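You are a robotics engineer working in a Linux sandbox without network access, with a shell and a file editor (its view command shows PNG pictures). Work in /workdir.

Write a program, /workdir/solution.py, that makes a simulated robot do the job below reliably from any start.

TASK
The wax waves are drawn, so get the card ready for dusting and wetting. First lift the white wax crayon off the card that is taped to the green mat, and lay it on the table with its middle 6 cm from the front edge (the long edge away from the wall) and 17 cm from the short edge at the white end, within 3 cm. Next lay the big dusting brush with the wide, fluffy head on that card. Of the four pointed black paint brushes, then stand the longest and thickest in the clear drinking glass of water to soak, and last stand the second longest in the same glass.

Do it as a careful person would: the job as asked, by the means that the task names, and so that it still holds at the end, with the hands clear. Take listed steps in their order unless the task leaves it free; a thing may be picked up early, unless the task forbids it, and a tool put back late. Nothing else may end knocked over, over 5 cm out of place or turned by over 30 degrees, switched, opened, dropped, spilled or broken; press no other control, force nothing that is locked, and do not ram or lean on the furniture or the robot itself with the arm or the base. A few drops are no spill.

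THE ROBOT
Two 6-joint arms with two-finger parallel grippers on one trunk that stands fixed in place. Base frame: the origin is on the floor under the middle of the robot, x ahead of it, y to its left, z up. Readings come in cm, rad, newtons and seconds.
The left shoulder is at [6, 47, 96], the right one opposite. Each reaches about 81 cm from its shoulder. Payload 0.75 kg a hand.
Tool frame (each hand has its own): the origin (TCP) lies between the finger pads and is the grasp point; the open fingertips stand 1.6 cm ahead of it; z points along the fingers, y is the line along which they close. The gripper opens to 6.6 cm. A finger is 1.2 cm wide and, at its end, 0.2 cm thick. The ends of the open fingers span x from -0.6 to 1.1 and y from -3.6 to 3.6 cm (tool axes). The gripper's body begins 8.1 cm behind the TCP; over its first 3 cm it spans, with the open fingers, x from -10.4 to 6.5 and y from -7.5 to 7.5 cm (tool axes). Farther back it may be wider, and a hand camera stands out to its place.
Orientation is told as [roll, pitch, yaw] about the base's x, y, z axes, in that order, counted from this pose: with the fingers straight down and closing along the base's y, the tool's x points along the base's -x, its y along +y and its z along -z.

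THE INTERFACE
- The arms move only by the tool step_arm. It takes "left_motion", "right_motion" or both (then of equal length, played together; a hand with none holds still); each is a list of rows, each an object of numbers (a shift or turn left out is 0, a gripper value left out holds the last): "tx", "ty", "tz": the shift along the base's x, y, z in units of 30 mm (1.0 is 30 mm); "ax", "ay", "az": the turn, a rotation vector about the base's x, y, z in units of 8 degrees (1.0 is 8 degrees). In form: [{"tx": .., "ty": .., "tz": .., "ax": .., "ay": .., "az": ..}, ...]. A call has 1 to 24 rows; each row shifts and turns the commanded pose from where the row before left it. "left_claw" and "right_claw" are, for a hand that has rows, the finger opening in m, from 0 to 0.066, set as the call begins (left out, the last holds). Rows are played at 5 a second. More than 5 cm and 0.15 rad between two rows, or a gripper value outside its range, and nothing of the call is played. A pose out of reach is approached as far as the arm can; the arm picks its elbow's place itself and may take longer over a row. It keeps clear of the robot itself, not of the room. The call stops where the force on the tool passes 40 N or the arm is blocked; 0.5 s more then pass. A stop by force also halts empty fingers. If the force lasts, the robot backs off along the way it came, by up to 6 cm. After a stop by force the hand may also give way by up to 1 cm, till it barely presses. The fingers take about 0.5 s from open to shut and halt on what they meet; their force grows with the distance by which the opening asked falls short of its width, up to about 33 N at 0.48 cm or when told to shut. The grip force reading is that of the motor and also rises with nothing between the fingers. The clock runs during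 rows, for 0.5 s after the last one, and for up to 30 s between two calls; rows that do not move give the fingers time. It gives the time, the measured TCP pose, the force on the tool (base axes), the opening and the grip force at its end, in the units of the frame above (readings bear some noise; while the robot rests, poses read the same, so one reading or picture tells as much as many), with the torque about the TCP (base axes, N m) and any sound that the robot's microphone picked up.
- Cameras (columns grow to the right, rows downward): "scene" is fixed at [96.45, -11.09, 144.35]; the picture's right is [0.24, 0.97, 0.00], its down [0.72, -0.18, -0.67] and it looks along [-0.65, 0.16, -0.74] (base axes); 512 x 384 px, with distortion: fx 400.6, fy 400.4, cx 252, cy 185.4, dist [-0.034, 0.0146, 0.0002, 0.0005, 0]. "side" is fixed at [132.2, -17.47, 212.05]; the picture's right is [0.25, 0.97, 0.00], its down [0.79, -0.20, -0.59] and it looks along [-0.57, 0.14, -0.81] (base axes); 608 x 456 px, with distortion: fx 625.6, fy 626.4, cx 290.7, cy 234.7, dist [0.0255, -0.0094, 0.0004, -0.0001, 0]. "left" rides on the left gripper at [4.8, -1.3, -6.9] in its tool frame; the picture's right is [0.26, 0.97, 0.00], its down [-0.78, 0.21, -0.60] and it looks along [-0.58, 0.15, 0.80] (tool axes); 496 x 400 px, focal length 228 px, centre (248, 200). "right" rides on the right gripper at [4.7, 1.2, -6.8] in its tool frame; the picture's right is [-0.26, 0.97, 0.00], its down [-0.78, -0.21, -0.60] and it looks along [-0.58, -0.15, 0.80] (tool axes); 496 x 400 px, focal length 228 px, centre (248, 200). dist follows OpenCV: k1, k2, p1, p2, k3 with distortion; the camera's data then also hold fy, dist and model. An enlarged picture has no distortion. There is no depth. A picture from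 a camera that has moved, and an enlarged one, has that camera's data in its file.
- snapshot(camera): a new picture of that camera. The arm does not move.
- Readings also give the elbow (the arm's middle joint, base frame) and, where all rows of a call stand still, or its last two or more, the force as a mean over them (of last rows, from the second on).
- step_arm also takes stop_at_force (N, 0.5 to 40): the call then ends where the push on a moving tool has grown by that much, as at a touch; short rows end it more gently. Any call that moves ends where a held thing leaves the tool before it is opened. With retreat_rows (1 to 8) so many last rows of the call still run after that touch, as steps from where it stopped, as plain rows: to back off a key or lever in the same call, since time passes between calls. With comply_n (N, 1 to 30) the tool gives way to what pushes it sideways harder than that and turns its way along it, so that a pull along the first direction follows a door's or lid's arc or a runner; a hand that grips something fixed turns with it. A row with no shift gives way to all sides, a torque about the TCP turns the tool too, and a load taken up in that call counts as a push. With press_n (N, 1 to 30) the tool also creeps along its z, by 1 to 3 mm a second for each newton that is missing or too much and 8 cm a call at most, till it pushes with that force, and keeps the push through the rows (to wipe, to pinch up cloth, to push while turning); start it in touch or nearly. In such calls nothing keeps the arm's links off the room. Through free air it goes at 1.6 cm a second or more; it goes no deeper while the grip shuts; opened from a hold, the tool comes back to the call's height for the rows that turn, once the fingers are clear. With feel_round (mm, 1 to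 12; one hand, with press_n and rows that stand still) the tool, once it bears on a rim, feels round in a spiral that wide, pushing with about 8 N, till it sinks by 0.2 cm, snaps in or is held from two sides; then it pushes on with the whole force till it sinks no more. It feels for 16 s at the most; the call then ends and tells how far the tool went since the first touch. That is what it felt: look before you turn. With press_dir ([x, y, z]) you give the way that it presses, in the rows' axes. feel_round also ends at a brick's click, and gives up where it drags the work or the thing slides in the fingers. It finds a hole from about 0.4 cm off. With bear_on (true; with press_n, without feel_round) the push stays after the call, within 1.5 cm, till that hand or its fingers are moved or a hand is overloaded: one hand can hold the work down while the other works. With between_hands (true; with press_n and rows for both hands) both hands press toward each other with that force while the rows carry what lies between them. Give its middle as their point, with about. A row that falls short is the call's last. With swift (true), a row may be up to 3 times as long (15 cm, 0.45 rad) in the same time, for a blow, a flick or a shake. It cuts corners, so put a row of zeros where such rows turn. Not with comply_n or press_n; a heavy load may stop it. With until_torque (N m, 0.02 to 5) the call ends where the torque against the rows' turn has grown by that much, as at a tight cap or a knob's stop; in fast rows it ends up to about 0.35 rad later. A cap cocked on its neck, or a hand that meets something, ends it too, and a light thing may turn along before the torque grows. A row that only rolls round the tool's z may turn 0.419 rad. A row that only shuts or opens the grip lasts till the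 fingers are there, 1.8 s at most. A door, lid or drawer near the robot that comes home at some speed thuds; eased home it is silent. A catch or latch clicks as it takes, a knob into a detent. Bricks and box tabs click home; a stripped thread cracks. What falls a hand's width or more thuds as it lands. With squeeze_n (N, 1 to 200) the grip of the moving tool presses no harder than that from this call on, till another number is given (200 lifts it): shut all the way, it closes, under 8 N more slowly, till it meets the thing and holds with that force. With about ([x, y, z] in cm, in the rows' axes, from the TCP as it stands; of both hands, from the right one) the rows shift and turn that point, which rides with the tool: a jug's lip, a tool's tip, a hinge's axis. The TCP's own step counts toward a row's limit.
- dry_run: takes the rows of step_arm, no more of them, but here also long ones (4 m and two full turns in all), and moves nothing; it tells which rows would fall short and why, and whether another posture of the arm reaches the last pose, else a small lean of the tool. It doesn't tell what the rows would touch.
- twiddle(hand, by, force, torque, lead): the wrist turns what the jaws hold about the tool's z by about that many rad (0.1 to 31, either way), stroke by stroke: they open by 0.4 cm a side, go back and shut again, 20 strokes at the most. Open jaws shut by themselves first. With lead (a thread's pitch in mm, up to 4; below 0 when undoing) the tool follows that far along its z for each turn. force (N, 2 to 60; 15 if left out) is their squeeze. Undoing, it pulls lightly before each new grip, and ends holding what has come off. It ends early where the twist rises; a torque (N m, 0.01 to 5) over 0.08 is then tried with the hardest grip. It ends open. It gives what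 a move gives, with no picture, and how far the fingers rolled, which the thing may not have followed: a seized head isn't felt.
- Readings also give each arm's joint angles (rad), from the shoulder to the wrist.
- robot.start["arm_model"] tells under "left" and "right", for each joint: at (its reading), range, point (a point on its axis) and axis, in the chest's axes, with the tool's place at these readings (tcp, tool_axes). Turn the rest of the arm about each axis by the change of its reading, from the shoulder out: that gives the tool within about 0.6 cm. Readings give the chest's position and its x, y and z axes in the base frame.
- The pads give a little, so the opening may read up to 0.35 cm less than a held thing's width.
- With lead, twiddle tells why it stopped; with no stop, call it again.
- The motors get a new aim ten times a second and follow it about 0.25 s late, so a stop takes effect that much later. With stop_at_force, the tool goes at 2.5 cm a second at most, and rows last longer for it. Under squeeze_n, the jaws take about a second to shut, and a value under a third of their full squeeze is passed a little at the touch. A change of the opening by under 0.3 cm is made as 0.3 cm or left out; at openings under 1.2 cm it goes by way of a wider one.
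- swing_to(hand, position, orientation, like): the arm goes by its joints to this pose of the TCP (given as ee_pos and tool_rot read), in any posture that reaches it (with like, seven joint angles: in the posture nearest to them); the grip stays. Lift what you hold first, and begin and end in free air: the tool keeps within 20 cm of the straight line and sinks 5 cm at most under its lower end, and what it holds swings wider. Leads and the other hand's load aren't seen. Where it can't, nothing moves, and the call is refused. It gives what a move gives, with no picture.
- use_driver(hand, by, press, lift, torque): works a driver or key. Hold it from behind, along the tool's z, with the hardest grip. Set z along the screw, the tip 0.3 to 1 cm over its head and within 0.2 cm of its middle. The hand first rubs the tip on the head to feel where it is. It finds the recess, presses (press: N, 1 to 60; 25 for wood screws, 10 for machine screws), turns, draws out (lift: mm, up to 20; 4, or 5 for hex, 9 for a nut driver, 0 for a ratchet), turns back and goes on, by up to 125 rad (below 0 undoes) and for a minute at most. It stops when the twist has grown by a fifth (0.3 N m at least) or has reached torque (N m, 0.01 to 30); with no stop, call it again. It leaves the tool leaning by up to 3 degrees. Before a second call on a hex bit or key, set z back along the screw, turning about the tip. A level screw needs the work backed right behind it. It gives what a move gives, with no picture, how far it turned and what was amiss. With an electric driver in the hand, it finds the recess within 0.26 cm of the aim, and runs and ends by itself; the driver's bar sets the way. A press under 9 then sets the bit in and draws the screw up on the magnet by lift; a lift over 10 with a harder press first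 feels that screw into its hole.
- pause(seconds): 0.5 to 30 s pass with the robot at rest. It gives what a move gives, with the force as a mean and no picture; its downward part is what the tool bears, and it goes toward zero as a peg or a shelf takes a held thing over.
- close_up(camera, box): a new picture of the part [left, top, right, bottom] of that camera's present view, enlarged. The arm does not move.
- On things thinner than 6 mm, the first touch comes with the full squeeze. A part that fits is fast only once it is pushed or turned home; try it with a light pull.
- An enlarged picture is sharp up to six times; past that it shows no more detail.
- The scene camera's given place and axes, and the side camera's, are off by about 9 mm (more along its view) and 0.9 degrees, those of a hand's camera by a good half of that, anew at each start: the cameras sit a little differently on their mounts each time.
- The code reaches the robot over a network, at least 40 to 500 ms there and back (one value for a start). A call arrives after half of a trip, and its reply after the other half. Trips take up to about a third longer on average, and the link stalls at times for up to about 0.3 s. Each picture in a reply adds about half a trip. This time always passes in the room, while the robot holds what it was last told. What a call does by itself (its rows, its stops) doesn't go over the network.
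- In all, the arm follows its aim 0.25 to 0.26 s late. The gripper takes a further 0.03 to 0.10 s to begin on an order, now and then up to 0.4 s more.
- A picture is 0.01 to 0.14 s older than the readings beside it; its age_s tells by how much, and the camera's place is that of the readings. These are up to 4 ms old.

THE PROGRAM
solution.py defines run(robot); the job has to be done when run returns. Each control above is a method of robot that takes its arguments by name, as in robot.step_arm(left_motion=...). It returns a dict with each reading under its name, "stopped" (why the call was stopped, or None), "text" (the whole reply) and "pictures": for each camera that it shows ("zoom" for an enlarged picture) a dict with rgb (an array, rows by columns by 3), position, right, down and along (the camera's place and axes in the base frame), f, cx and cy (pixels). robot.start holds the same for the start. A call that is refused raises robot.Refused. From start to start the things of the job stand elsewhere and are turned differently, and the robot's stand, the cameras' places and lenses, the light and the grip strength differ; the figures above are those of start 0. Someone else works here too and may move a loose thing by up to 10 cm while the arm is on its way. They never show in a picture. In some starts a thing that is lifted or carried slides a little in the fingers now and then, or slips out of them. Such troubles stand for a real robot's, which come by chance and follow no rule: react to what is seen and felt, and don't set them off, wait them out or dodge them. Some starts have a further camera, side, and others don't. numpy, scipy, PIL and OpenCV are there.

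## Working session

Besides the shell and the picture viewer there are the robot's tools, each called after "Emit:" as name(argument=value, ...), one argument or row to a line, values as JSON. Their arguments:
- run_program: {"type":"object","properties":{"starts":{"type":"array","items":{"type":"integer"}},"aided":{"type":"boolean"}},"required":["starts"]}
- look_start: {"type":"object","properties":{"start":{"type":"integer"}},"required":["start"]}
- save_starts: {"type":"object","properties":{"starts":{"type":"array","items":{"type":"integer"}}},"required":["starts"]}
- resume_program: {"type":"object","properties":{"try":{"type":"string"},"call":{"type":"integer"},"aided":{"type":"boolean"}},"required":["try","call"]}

Start 0 reads:
clock: 0.0
left_ee_pos: [37.0, 19.58, 100.57]
left_tool_rot: [0.011, 0.011, 0.0]
left_ft_force: [0.1, 0.2, 0.4]
left_wrist_torque: [0.05, -0.01, 0.01]
left_gripper_width: 6.6
left_grip_force: 0.0
left_joint angles: [0.724, 0.202, 0.0, 1.491, 0.0, 1.464, 0.724]
left_elbow: [14.9, 39.09, 124.19]
right_ee_pos: [32.59, -13.93, 99.46]
right_tool_rot: [-0.009, 0.005, 0.0]
right_ft_force: [-0.2, -0.4, -0.2]
right_wrist_torque: [0.04, -0.01, 0.05]
right_gripper_width: 6.6
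right_grip_force: 0.1
right_joint angles: [0.894, 0.241, 0.0, 1.473, -0.002, 1.438, 0.895]
right_elbow: [14.09, -36.89, 123.69]
chest position: [-0.0, 0.0, 96.01]
chest axes: [[1.0, 0.0, 0.0], [0.0, 1.0, 0.0], [0.0, 0.0, 1.0]]
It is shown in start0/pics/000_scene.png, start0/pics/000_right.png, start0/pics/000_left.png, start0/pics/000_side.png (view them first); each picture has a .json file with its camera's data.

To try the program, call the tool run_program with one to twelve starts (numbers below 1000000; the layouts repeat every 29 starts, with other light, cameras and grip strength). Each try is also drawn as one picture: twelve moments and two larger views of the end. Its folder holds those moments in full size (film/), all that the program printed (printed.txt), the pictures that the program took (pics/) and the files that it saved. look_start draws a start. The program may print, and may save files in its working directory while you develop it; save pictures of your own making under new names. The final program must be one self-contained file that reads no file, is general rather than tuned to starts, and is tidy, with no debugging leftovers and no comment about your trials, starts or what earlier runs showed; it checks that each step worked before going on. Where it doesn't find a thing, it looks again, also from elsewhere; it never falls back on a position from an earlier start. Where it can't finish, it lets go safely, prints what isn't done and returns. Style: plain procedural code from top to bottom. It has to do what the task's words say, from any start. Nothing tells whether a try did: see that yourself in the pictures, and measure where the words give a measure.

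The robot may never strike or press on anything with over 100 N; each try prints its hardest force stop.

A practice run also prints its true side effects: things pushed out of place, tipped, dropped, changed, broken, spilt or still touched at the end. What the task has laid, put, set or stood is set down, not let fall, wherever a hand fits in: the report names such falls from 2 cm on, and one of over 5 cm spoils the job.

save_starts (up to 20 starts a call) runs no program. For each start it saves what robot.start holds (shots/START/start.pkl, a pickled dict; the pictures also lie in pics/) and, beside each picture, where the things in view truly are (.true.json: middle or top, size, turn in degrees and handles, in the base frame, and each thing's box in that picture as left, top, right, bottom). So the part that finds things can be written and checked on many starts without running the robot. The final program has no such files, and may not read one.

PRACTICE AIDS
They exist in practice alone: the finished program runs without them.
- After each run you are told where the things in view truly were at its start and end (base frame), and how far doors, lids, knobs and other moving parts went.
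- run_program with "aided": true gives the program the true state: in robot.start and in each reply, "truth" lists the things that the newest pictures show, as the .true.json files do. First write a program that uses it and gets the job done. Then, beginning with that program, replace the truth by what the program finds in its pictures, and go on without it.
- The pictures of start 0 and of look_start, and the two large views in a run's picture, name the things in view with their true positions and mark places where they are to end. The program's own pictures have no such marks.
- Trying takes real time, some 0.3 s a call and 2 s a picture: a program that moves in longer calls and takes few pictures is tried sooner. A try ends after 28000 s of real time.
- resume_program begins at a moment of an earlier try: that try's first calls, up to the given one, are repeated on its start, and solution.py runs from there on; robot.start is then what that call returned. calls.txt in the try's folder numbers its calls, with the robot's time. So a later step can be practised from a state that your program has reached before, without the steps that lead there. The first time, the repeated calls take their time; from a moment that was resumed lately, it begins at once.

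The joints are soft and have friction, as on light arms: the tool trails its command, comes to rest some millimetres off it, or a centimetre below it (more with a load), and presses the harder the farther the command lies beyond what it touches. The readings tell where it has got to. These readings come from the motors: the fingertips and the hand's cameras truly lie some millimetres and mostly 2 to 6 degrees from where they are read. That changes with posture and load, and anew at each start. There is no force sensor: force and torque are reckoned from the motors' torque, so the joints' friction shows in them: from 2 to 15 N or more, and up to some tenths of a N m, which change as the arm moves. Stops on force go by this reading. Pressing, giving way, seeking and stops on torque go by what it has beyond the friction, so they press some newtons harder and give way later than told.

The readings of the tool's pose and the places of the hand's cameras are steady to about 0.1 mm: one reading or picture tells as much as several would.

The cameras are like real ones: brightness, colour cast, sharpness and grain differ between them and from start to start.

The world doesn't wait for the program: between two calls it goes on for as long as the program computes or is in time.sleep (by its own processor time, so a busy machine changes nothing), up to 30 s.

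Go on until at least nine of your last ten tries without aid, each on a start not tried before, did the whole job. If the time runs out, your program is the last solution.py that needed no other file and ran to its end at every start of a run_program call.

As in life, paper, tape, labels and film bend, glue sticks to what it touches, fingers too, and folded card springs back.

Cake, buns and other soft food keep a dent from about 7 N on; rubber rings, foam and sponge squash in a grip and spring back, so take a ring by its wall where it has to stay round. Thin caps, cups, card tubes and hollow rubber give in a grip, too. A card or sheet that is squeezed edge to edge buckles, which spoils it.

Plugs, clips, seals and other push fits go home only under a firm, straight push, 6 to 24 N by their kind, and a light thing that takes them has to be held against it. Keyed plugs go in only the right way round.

```bash
cd /workdir; ls -laR . | head -50; nproc; free -g; python3 -c "import numpy, scipy, cv2, PIL; print(numpy.__version__, scipy.__version__, cv2.__version__, PIL.__version__)"; python3 --version; pip list 2>/dev/null
```

```text
.:
total 16
drwxr-xr-x  4 agent agent 4096 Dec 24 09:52 .
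drwxr-xr-x 22 root  root  4096 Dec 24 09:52 ..
drwxr-xr-x  2 agent agent 4096 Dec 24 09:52 pics
drwxr-xr-x  3 agent agent 4096 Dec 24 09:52 start0

./pics:
total 8
drwxr-xr-x 2 agent agent 4096 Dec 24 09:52 .
drwxr-xr-x 4 agent agent 4096 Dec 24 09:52 ..

./start0:
total 12
drwxr-xr-x 3 agent agent 4096 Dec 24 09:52 .
drwxr-xr-x 4 agent agent 4096 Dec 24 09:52 ..
drwxr-xr-x 2 agent agent 4096 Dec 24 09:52 pics

./start0/pics:
total 1256
drwxr-xr-x 2 agent agent   4096 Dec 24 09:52 .
drwxr-xr-x 3 agent agent   4096 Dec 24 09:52 ..
-rw-r--r-- 1 agent agent    195 Jan  1  1970 000_left.json
-rw-r--r-- 1 agent agent 293752 Jan  1  1970 000_left.png
-rw-r--r-- 1 agent agent    197 Jan  1  1970 000_right.json
-rw-r--r-- 1 agent agent 265018 Jan  1  1970 000_right.png
-rw-r--r-- 1 agent agent    272 Jan  1  1970 000_scene.json
-rw-r--r-- 1 agent agent 329035 Jan  1  1970 000_scene.png
-rw-r--r-- 1 agent agent    274 Jan  1  1970 000_side.json
-rw-r--r-- 1 agent agent 365661 Jan  1  1970 000_side.png
2
               total        used        free      shared  buff/cache   available
Mem:               3           0           3           0           0           3
Swap:              0           0           0
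2.3.5 1.16.1 4.12.0 12.3.0
Python 3.13.15
```

View /workdir/start0/pics/000_scene.png

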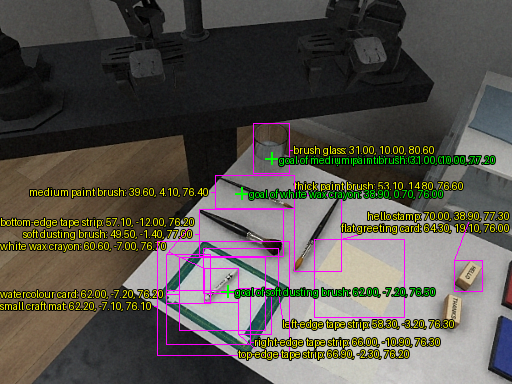

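View /workdir/start0/pics/000_side.png

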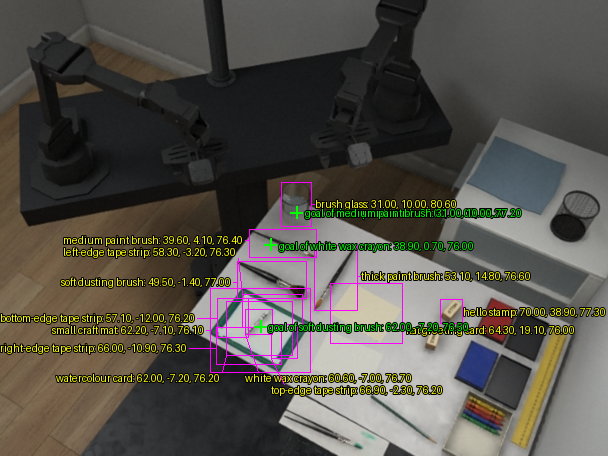

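View /workdir/start0/pics/000_left.png

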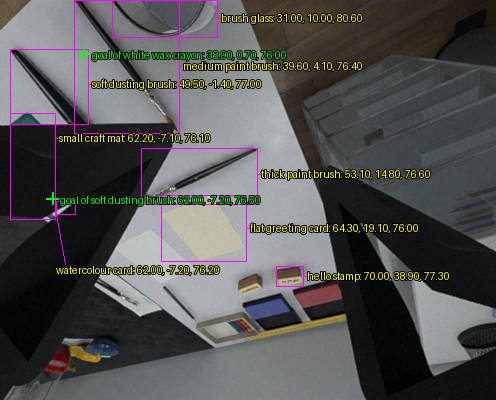

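View /workdir/start0/pics/000_right.png

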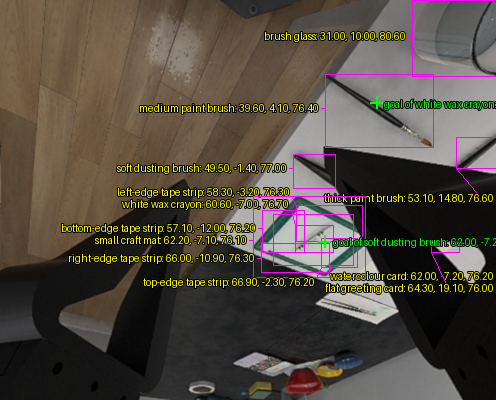

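Emit:
save_starts(
  starts=[0,1,2,3,4,5,6,7,8,9,10,11,12,13,14,15,16,17,18,19],
)

```text
shots/0: start.pkl, pics/000_scene.true.json, pics/000_right.true.json, pics/000_left.true.json, pics/000_side.true.json
shots/1: start.pkl, pics/000_scene.true.json, pics/000_right.true.json, pics/000_left.true.json, pics/000_side.true.json
shots/2: start.pkl, pics/000_scene.true.json, pics/000_right.true.json, pics/000_left.true.json, pics/000_side.true.json
shots/3: start.pkl, pics/000_scene.true.json, pics/000_right.true.json, pics/000_left.true.json, pics/000_side.true.json
shots/4: start.pkl, pics/000_scene.true.json, pics/000_right.true.json, pics/000_left.true.json, pics/000_side.true.json
shots/5: start.pkl, pics/000_scene.true.json, pics/000_right.true.json, pics/000_left.true.json, pics/000_side.true.json
shots/6: start.pkl, pics/000_scene.true.json, pics/000_right.true.json, pics/000_left.true.json, pics/000_side.true.json
shots/7: start.pkl, pics/000_scene.true.json, pics/000_right.true.json, pics/000_left.true.json, pics/000_side.true.json
shots/8: start.pkl, pics/000_scene.true.json, pics/000_right.true.json, pics/000_left.true.json, pics/000_side.true.json
shots/9: start.pkl, pics/000_scene.true.json, pics/000_right.true.json, pics/000_left.true.json, pics/000_side.true.json
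shots/10: start.pkl, pics/000_scene.true.json, pics/000_right.true.json, pics/000_left.true.json, pics/000_side.true.json
shots/11: start.pkl, pics/000_scene.true.json, pics/000_right.true.json, pics/000_left.true.json, pics/000_side.true.json
shots/12: start.pkl, pics/000_scene.true.json, pics/000_right.true.json, pics/000_left.true.json, pics/000_side.true.json
shots/13: start.pkl, pics/000_scene.true.json, pics/000_right.true.json, pics/000_left.true.json, pics/000_side.true.json
shots/14: start.pkl, pics/000_scene.true.json, pics/000_right.true.json, pics/000_left.true.json, pics/000_side.true.json
shots/15: start.pkl, pics/000_scene.true.json, pics/000_right.true.json, pics/000_left.true.json, pics/000_side.true.json
shots/16: start.pkl, pics/000_scene.true.json, pics/000_right.true.json, pics/000_left.true.json, pics/000_side.true.json
shots/17: start.pkl, pics/000_scene.true.json, pics/000_right.true.json, pics/000_left.true.json, pics/000_side.true.json
shots/18: start.pkl, pics/000_scene.true.json, pics/000_right.true.json, pics/000_left.true.json, pics/000_side.true.json
shots/19: start.pkl, pics/000_scene.true.json, pics/000_right.true.json, pics/000_left.true.json, pics/000_side.true.json
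```

```bash
cd /workdir; cat start0/pics/*.json; ls -R shots | head -40
```

```text
{"position": [32.29, 18.19, 107.51], "right": [-0.2556, 0.9666, 0.0123], "down": [0.7815, 0.1991, 0.5912], "along": [0.5691, 0.1608, -0.8064], "f": 227.6, "cx": 248.0, "cy": 200.0, "age_s": 0.04}{"position": [28.04, -12.67, 106.33], "right": [0.257, 0.9664, -0.0102], "down": [0.7786, -0.2007, 0.5946], "along": [0.5726, -0.1607, -0.804], "f": 227.6, "cx": 248.0, "cy": 200.0, "age_s": 0.041}{"position": [96.45, -11.09, 144.35], "right": [0.2422, 0.9702, 0.0], "down": [0.7228, -0.1804, -0.6671], "along": [-0.6472, 0.1616, -0.745], "f": 400.6, "cx": 252.0, "cy": 185.4, "fy": 400.4, "dist": [-0.034, 0.0146, 0.0002, 0.0005, 0], "model": "radial", "age_s": 0.047}{"position": [132.2, -17.47, 212.05], "right": [0.2466, 0.9691, 0.0], "down": [0.7853, -0.1998, -0.586], "along": [-0.5679, 0.1445, -0.8103], "f": 625.6, "cx": 290.7, "cy": 234.7, "fy": 626.4, "dist": [0.0255, -0.0094, 0.0004, -0.0001, 0], "model": "radial", "age_s": 0.031}shots:
0
1
10
11
12
13
14
15
16
17
18
19
2
3
4
5
6
7
8
9

shots/0:
pics
start.pkl

shots/0/pics:
000_left.json
000_left.png
000_left.true.json
000_right.json
000_right.png
000_right.true.json
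000_scene.json
000_scene.png
000_scene.true.json
000_side.json
000_side.png
000_side.true.json
```

```bash
cd /workdir; cat shots/0/pics/000_scene.true.json; echo; python3 -c "
import pickle
d=pickle.load(open('shots/0/start.pkl','rb'))
for k,v in d.items():
    if k=='pictures':
        for c,p in v.items(): print(c,{a:(b if a!='rgb' else b.shape) for a,b in p.items()})
    else: print(k,':',v)
"; ls shots/*/pics/*side.png
```

```text
{"time_s": 0.0, "things": [{"name": "white wax crayon", "centre": [60.6, -7.0, 76.7], "size": [8.8, 0.8, 0.8], "yaw": 124.0, "tilt": 0, "foot_top_z": [76.2, 77.1], "box": [204, 268, 238, 302]}, {"name": "front of the craft table", "top": [85.2, -35.0, 76.0], "size": [146.0, 24.0], "yaw": -45.0}, {"name": "soft dusting brush", "centre": [49.5, -1.4, 77.0], "size": [19.8, 3.1, 3.1], "yaw": 45.0, "tilt": 3, "foot_top_z": [74.9, 79.2], "box": [199, 209, 283, 256]}, {"name": "watercolour card", "centre": [62.0, -7.2, 76.2], "size": [10.8, 14.0, 0.0], "yaw": -45.0, "tilt": 0, "foot_top_z": [76.2, 76.2], "box": [179, 257, 265, 330]}, {"name": "thick paint brush", "centre": [53.1, 14.8, 76.6], "size": [22.5, 1.1, 1.1], "yaw": -45.0, "tilt": 0, "foot_top_z": [75.9, 77.2], "box": [294, 195, 341, 271]}, {"name": "brush glass", "top": [31.0, 10.0, 77.2], "size": [4.9, 4.9], "yaw": -166.0}, {"name": "medium paint brush", "centre": [39.6, 4.1, 76.4], "size": [20.0, 0.9, 0.9], "yaw": 48.0, "tilt": 1, "foot_top_z": [75.9, 77.0], "box": [215, 175, 294, 208]}, {"name": "brush glass", "centre": [31.0, 10.0, 80.6], "size": [8.0, 7.8, 9.2], "yaw": -166.0, "tilt": 0, "foot_top_z": [76.0, 85.2], "box": [253, 123, 289, 173]}, {"name": "bottom-edge tape strip", "centre": [57.1, -12.0, 76.2], "size": [13.8, 1.3, 0.0], "yaw": -45.0, "tilt": 0, "foot_top_z": [76.2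, 76.3], "box": [166, 254, 210, 303]}, {"name": "left-edge tape strip", "centre": [58.3, -3.2, 76.3], "size": [16.5, 1.3, 0.0], "yaw": -135.0, "tilt": 0, "foot_top_z": [76.2, 76.3], "box": [203, 248, 278, 293]}, {"name": "flat greeting card", "centre": [64.3, 19.1, 76.0], "size": [10.8, 14.0, 0.0], "yaw": -48.0, "tilt": 0, "foot_top_z": [76.0, 76.0], "box": [314, 239, 404, 317]}, {"name": "small craft mat", "centre": [62.2, -7.1, 76.1], "size": [14.9, 19.8, 0.2], "yaw": -45.0, "tilt": 0, "foot_top_z": [76.0, 76.2], "box": [157, 241, 289, 355]}, {"name": "right-edge tape strip", "centre": [66.0, -10.9, 76.3], "size": [17.3, 1.3, 0.0], "yaw": -134.0, "tilt": 0, "foot_top_z": [76.2, 76.3], "box": [166, 290, 250, 344]}, {"name": "top-edge tape strip", "centre": [66.9, -2.3, 76.2], "size": [9.9, 1.3, 0.0], "yaw": -45.0, "tilt": 0, "foot_top_z": [76.2, 76.3], "box": [238, 288, 271, 334]}, {"name": "hello stamp", "centre": [70.0, 38.9, 77.3], "size": [5.2, 2.4, 2.7], "yaw": -57.0, "tilt": 0, "foot_top_z": [76.0, 78.7], "box": [454, 260, 482, 291]}]}
stopped : None
text : clock: 0.0
left_ee_pos: [37.0, 19.58, 100.57]
left_tool_rot: [0.011, 0.011, 0.0]
left_ft_force: [0.1, 0.2, 0.4]
left_wrist_torque: [0.05, -0.01, 0.01]
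left_gripper_width: 6.6
left_grip_force: 0.0
left_joint angles: [0.724, 0.202, 0.0, 1.491, 0.0, 1.464, 0.724]
left_elbow: [14.9, 39.09, 124.19]
right_ee_pos: [32.59, -13.93, 99.46]
right_tool_rot: [-0.009, 0.005, 0.0]
right_ft_force: [-0.2, -0.4, -0.2]
right_wrist_torque: [0.04, -0.01, 0.05]
right_gripper_width: 6.6
right_grip_force: 0.1
right_joint angles: [0.894, 0.241, 0.0, 1.473, -0.002, 1.438, 0.895]
right_elbow: [14.09, -36.89, 123.69]
chest position: [-0.0, 0.0, 96.01]
chest axes: [[1.0, 0.0, 0.0], [0.0, 1.0, 0.0], [0.0, 0.0, 1.0]]
clock : 0.0
left_ee_pos : [37.0, 19.58, 100.57]
left_tool_rot : [0.011, 0.011, 0.0]
left_ft_force : [0.1, 0.2, 0.4]
left_wrist_torque : [0.05, -0.01, 0.01]
left_gripper_width : 6.6
left_grip_force : 0.0
left_joint angles : [0.724, 0.202, 0.0, 1.491, 0.0, 1.464, 0.724]
left_elbow : [14.9, 39.09, 124.19]
right_ee_pos : [32.59, -13.93, 99.46]
right_tool_rot : [-0.009, 0.005, 0.0]
right_ft_force : [-0.2, -0.4, -0.2]
right_wrist_torque : [0.04, -0.01, 0.05]
right_gripper_width : 6.6
right_grip_force : 0.1
right_joint angles : [0.894, 0.241, 0.0, 1.473, -0.002, 1.438, 0.895]
right_elbow : [14.09, -36.89, 123.69]
chest position : [-0.0, 0.0, 96.01]
chest axes : [[1.0, 0.0, 0.0], [0.0, 1.0, 0.0], [0.0, 0.0, 1.0]]
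scene {'position': array([ 96.45, -11.09, 144.35]), 'right': array([0.2422, 0.9702, 0.    ]), 'down': array([ 0.7228, -0.1804, -0.6671]), 'along': array([-0.6472,  0.1616, -0.745 ]), 'f': 400.6, 'cx': 252.0, 'cy': 185.4, 'fy': 400.4, 'dist': array([-0.034 ,  0.0146,  0.0002,  0.0005,  0.    ]), 'model': 'radial', 'age_s': 0.047, 'rgb': (384, 512, 3)}
right {'position': array([ 28.04, -12.67, 106.33]), 'right': array([ 0.257 ,  0.9664, -0.0102]), 'down': array([ 0.7786, -0.2007,  0.5946]), 'along': array([ 0.5726, -0.1607, -0.804 ]), 'f': 227.6, 'cx': 248.0, 'cy': 200.0, 'age_s': 0.041, 'rgb': (400, 496, 3)}
left {'position': array([ 32.29,  18.19, 107.51]), 'right': array([-0.2556,  0.9666,  0.0123]), 'down': array([0.7815, 0.1991, 0.5912]), 'along': array([ 0.5691,  0.1608, -0.8064]), 'f': 227.6, 'cx': 248.0, 'cy': 200.0, 'age_s': 0.04, 'rgb': (400, 496, 3)}
side {'position': array([132.2 , -17.47, 212.05]), 'right': array([0.2466, 0.9691, 0.    ]), 'down': array([ 0.7853, -0.1998, -0.586 ]), 'along': array([-0.5679,  0.1445, -0.8103]), 'f': 625.6, 'cx': 290.7, 'cy': 234.7, 'fy': 626.4, 'dist': array([ 0.0255, -0.0094,  0.0004, -0.0001,  0.    ]), 'model': 'radial', 'age_s': 0.031, 'rgb': (456, 608, 3)}
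arm_model : {'left': {'at': [0.72466, 0.20263, 0.0, 1.48999, -0.00052, 1.46346, 0.72396], 'range': [[-3.05433, 3.05433], [-1.81514, 1.22173], [0.0, 0.0], [0.03491, 3.10669], [-3.05433, 3.05433], [-1.8326, 2.19911], [-3.05433, 3.05433]], 'point': [[6.0, 47.0, -4.8], [6.0, 47.0, 0.0], [6.0, 47.0, 0.0], [14.89, 39.13, 28.19], [29.75, 25.97, 25.76], [37.18, 19.39, 24.54], [37.07, 19.5, 14.07]], 'axis': [[0.0, 0.0, -1.0], [0.6629, 0.7487, 0.0], [0.0, 0.0, 0.0], [0.6629, 0.7487, 0.0], [-0.7431, 0.658, 0.1215], [0.663, 0.7486, 0.0006], [0.0104, -0.01, 0.9999]], 'slides': [False, False, False, False, False, False, False], 'tcp': [36.98, 19.59, 4.57], 'tool_axes': [[-1.0, 0.0001, 0.0096], [0.0002, 1.0, 0.01], [-0.0096, 0.01, -0.9999]]}, 'right': {'at': [0.89431, 0.24138, 0.0, 1.47253, -0.00157, 1.43867, 0.89466], 'range': [[-3.05433, 3.05433], [-1.81514, 1.22173], [0.0, 0.0], [0.03491, 3.10669], [-3.05433, 3.05433], [-1.8326, 2.19911], [-3.05433, 3.05433]], 'point': [[6.0, -47.0, -4.81], [6.0, -47.0, 0.0], [6.0, -47.0, 0.0], [14.11, -36.9, 27.71], [26.5, -21.46, 24.85], [32.7, -13.74, 23.43], [32.64, -13.84, 12.96]], 'axis': [[0.0, 0.0, 1.0], [-0.7798, 0.626, 0.0], [0.0, 0.0, 0.0], [-0.7798, 0.626, 0.0], [0.6196, 0.7718, -0.1426], [-0.7799, 0.6259, -0.0015], [-0.0057, -0.0095, -0.9999]], 'slides': [False, False, False, False, False, False, False], 'tcp': [32.59, -13.93, 3.46], 'tool_axes': [[-1.0, 0.0009, 0.0049], [0.0008, 1.0, -0.0095], [-0.0049, -0.0095, -0.9999]]}}
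shots/0/pics/000_side.png
shots/1/pics/000_side.png
shots/10/pics/000_side.png
shots/11/pics/000_side.png
shots/12/pics/000_side.png
shots/13/pics/000_side.png
shots/14/pics/000_side.png
shots/15/pics/000_side.png
shots/16/pics/000_side.png
shots/17/pics/000_side.png
shots/18/pics/000_side.png
shots/19/pics/000_side.png
shots/2/pics/000_side.png
shots/3/pics/000_side.png
shots/4/pics/000_side.png
shots/5/pics/000_side.png
shots/6/pics/000_side.png
shots/7/pics/000_side.png
shots/8/pics/000_side.png
shots/9/pics/000_side.png
```

```bash
cd /workdir; mkdir -p dev; cat > dev/montage.py <<'E'
import sys, cv2, numpy as np
def montage(files, out, cols, scale=1.0, labels=None):
    ims=[]
    for i,f in enumerate(files):
        im=cv2.imread(f) if isinstance(f,str) else f
        if scale!=1: im=cv2.resize(im,None,fx=scale,fy=scale,interpolation=cv2.INTER_AREA if scale<1 else cv2.INTER_CUBIC)
        im=im.copy()
        lab=labels[i] if labels else (f if isinstance(f,str) else str(i))
        cv2.putText(im,str(lab)[-40:],(3,14),cv2.FONT_HERSHEY_SIMPLEX,0.45,(0,255,255),1)
        ims.append(im)
    h=max(i.shape[0] for i in ims); w=max(i.shape[1] for i in ims)
    rows=(len(ims)+cols-1)//cols
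    M=np.zeros((rows*h,cols*w,3),np.uint8)
    for k,im in enumerate(ims):
        r,c=divmod(k,cols); M[r*h:r*h+im.shape[0],c*w:c*w+im.shape[1]]=im
    cv2.imwrite(out,M)
if __name__=='__main__':
    montage(sys.argv[4:],sys.argv[1],int(sys.argv[2]),float(sys.argv[3]))
E
python3 dev/montage.py dev/m1.png 3 1 shots/{0,1,2,3,4,5,6,7,8}/pics/000_scene.png; python3 dev/montage.py dev/m2.png 3 1 shots/{9,10,11,12,13,14,15,16,17}/pics/000_scene.png
```

```text
(no output)
```

View /workdir/dev/m1.png

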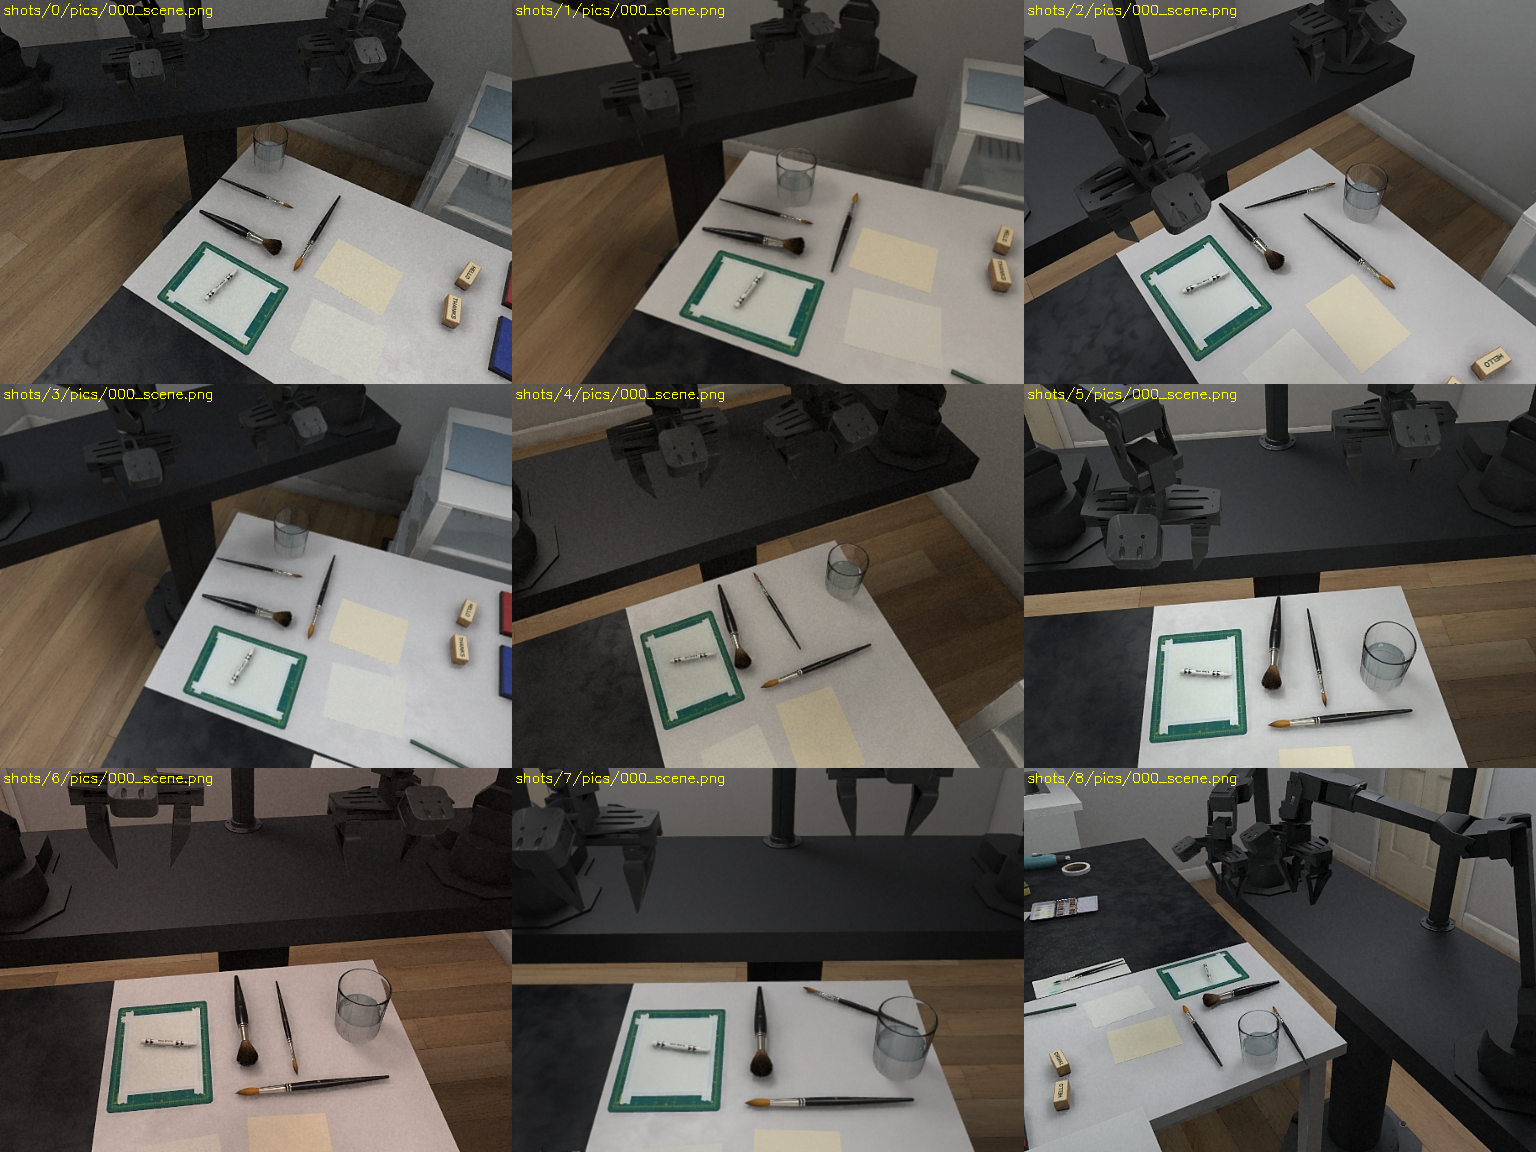

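View /workdir/dev/m2.png

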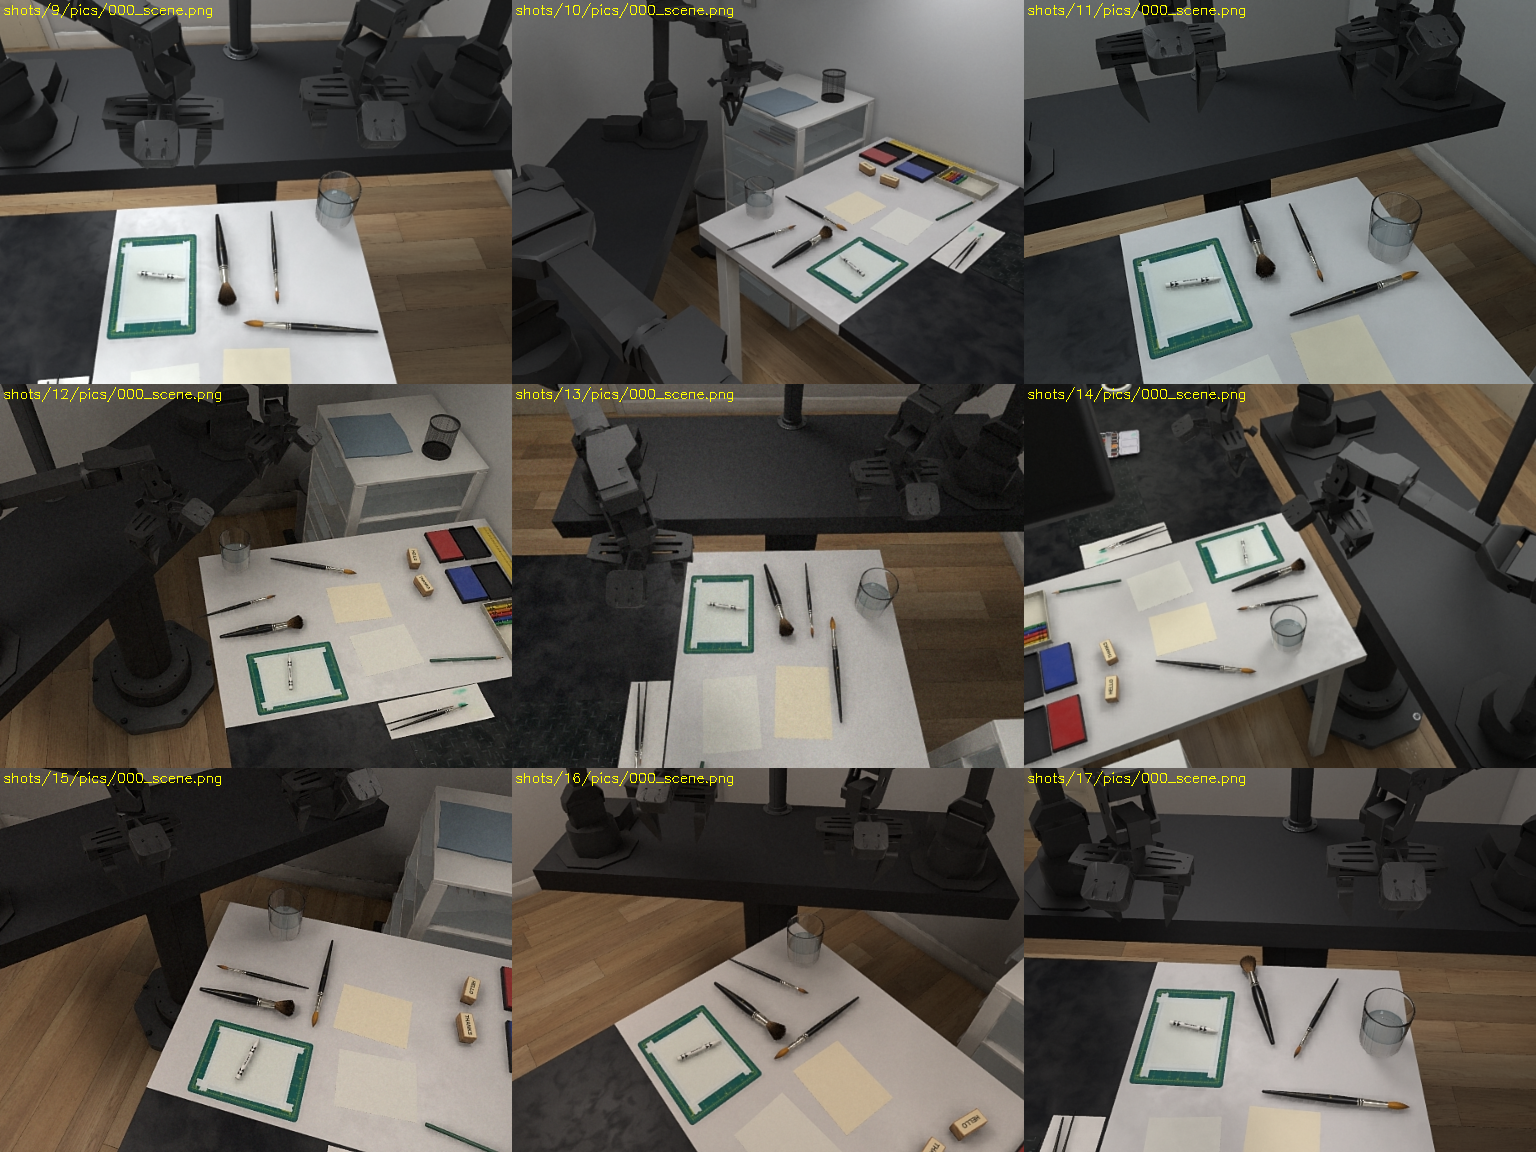

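Emit:
save_starts(
  starts=[20,21,22,23,24,25,26,27,28,29,30,31,32,33,34,35,36,37,38,39],
)

```text
shots/20: start.pkl, pics/000_scene.true.json, pics/000_right.true.json, pics/000_left.true.json, pics/000_side.true.json
shots/21: start.pkl, pics/000_scene.true.json, pics/000_right.true.json, pics/000_left.true.json, pics/000_side.true.json
shots/22: start.pkl, pics/000_scene.true.json, pics/000_right.true.json, pics/000_left.true.json, pics/000_side.true.json
shots/23: start.pkl, pics/000_scene.true.json, pics/000_right.true.json, pics/000_left.true.json, pics/000_side.true.json
shots/24: start.pkl, pics/000_scene.true.json, pics/000_right.true.json, pics/000_left.true.json, pics/000_side.true.json
shots/25: start.pkl, pics/000_scene.true.json, pics/000_right.true.json, pics/000_left.true.json, pics/000_side.true.json
shots/26: start.pkl, pics/000_scene.true.json, pics/000_right.true.json, pics/000_left.true.json, pics/000_side.true.json
shots/27: start.pkl, pics/000_scene.true.json, pics/000_right.true.json, pics/000_left.true.json, pics/000_side.true.json
shots/28: start.pkl, pics/000_scene.true.json, pics/000_right.true.json, pics/000_left.true.json, pics/000_side.true.json
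shots/29: start.pkl, pics/000_scene.true.json, pics/000_right.true.json, pics/000_left.true.json, pics/000_side.true.json
shots/30: start.pkl, pics/000_scene.true.json, pics/000_right.true.json, pics/000_left.true.json, pics/000_side.true.json
shots/31: start.pkl, pics/000_scene.true.json, pics/000_right.true.json, pics/000_left.true.json, pics/000_side.true.json
shots/32: start.pkl, pics/000_scene.true.json, pics/000_right.true.json, pics/000_left.true.json, pics/000_side.true.json
shots/33: start.pkl, pics/000_scene.true.json, pics/000_right.true.json, pics/000_left.true.json, pics/000_side.true.json
shots/34: start.pkl, pics/000_scene.true.json, pics/000_right.true.json, pics/000_left.true.json, pics/000_side.true.json
shots/35: start.pkl, pics/000_scene.true.json, pics/000_right.true.json, pics/000_left.true.json, pics/000_side.true.json
shots/36: start.pkl, pics/000_scene.true.json, pics/000_right.true.json, pics/000_left.true.json, pics/000_side.true.json
shots/37: start.pkl, pics/000_scene.true.json, pics/000_right.true.json, pics/000_left.true.json, pics/000_side.true.json
shots/38: start.pkl, pics/000_scene.true.json, pics/000_right.true.json, pics/000_left.true.json, pics/000_side.true.json
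shots/39: start.pkl, pics/000_scene.true.json, pics/000_right.true.json, pics/000_left.true.json, pics/000_side.true.json
```

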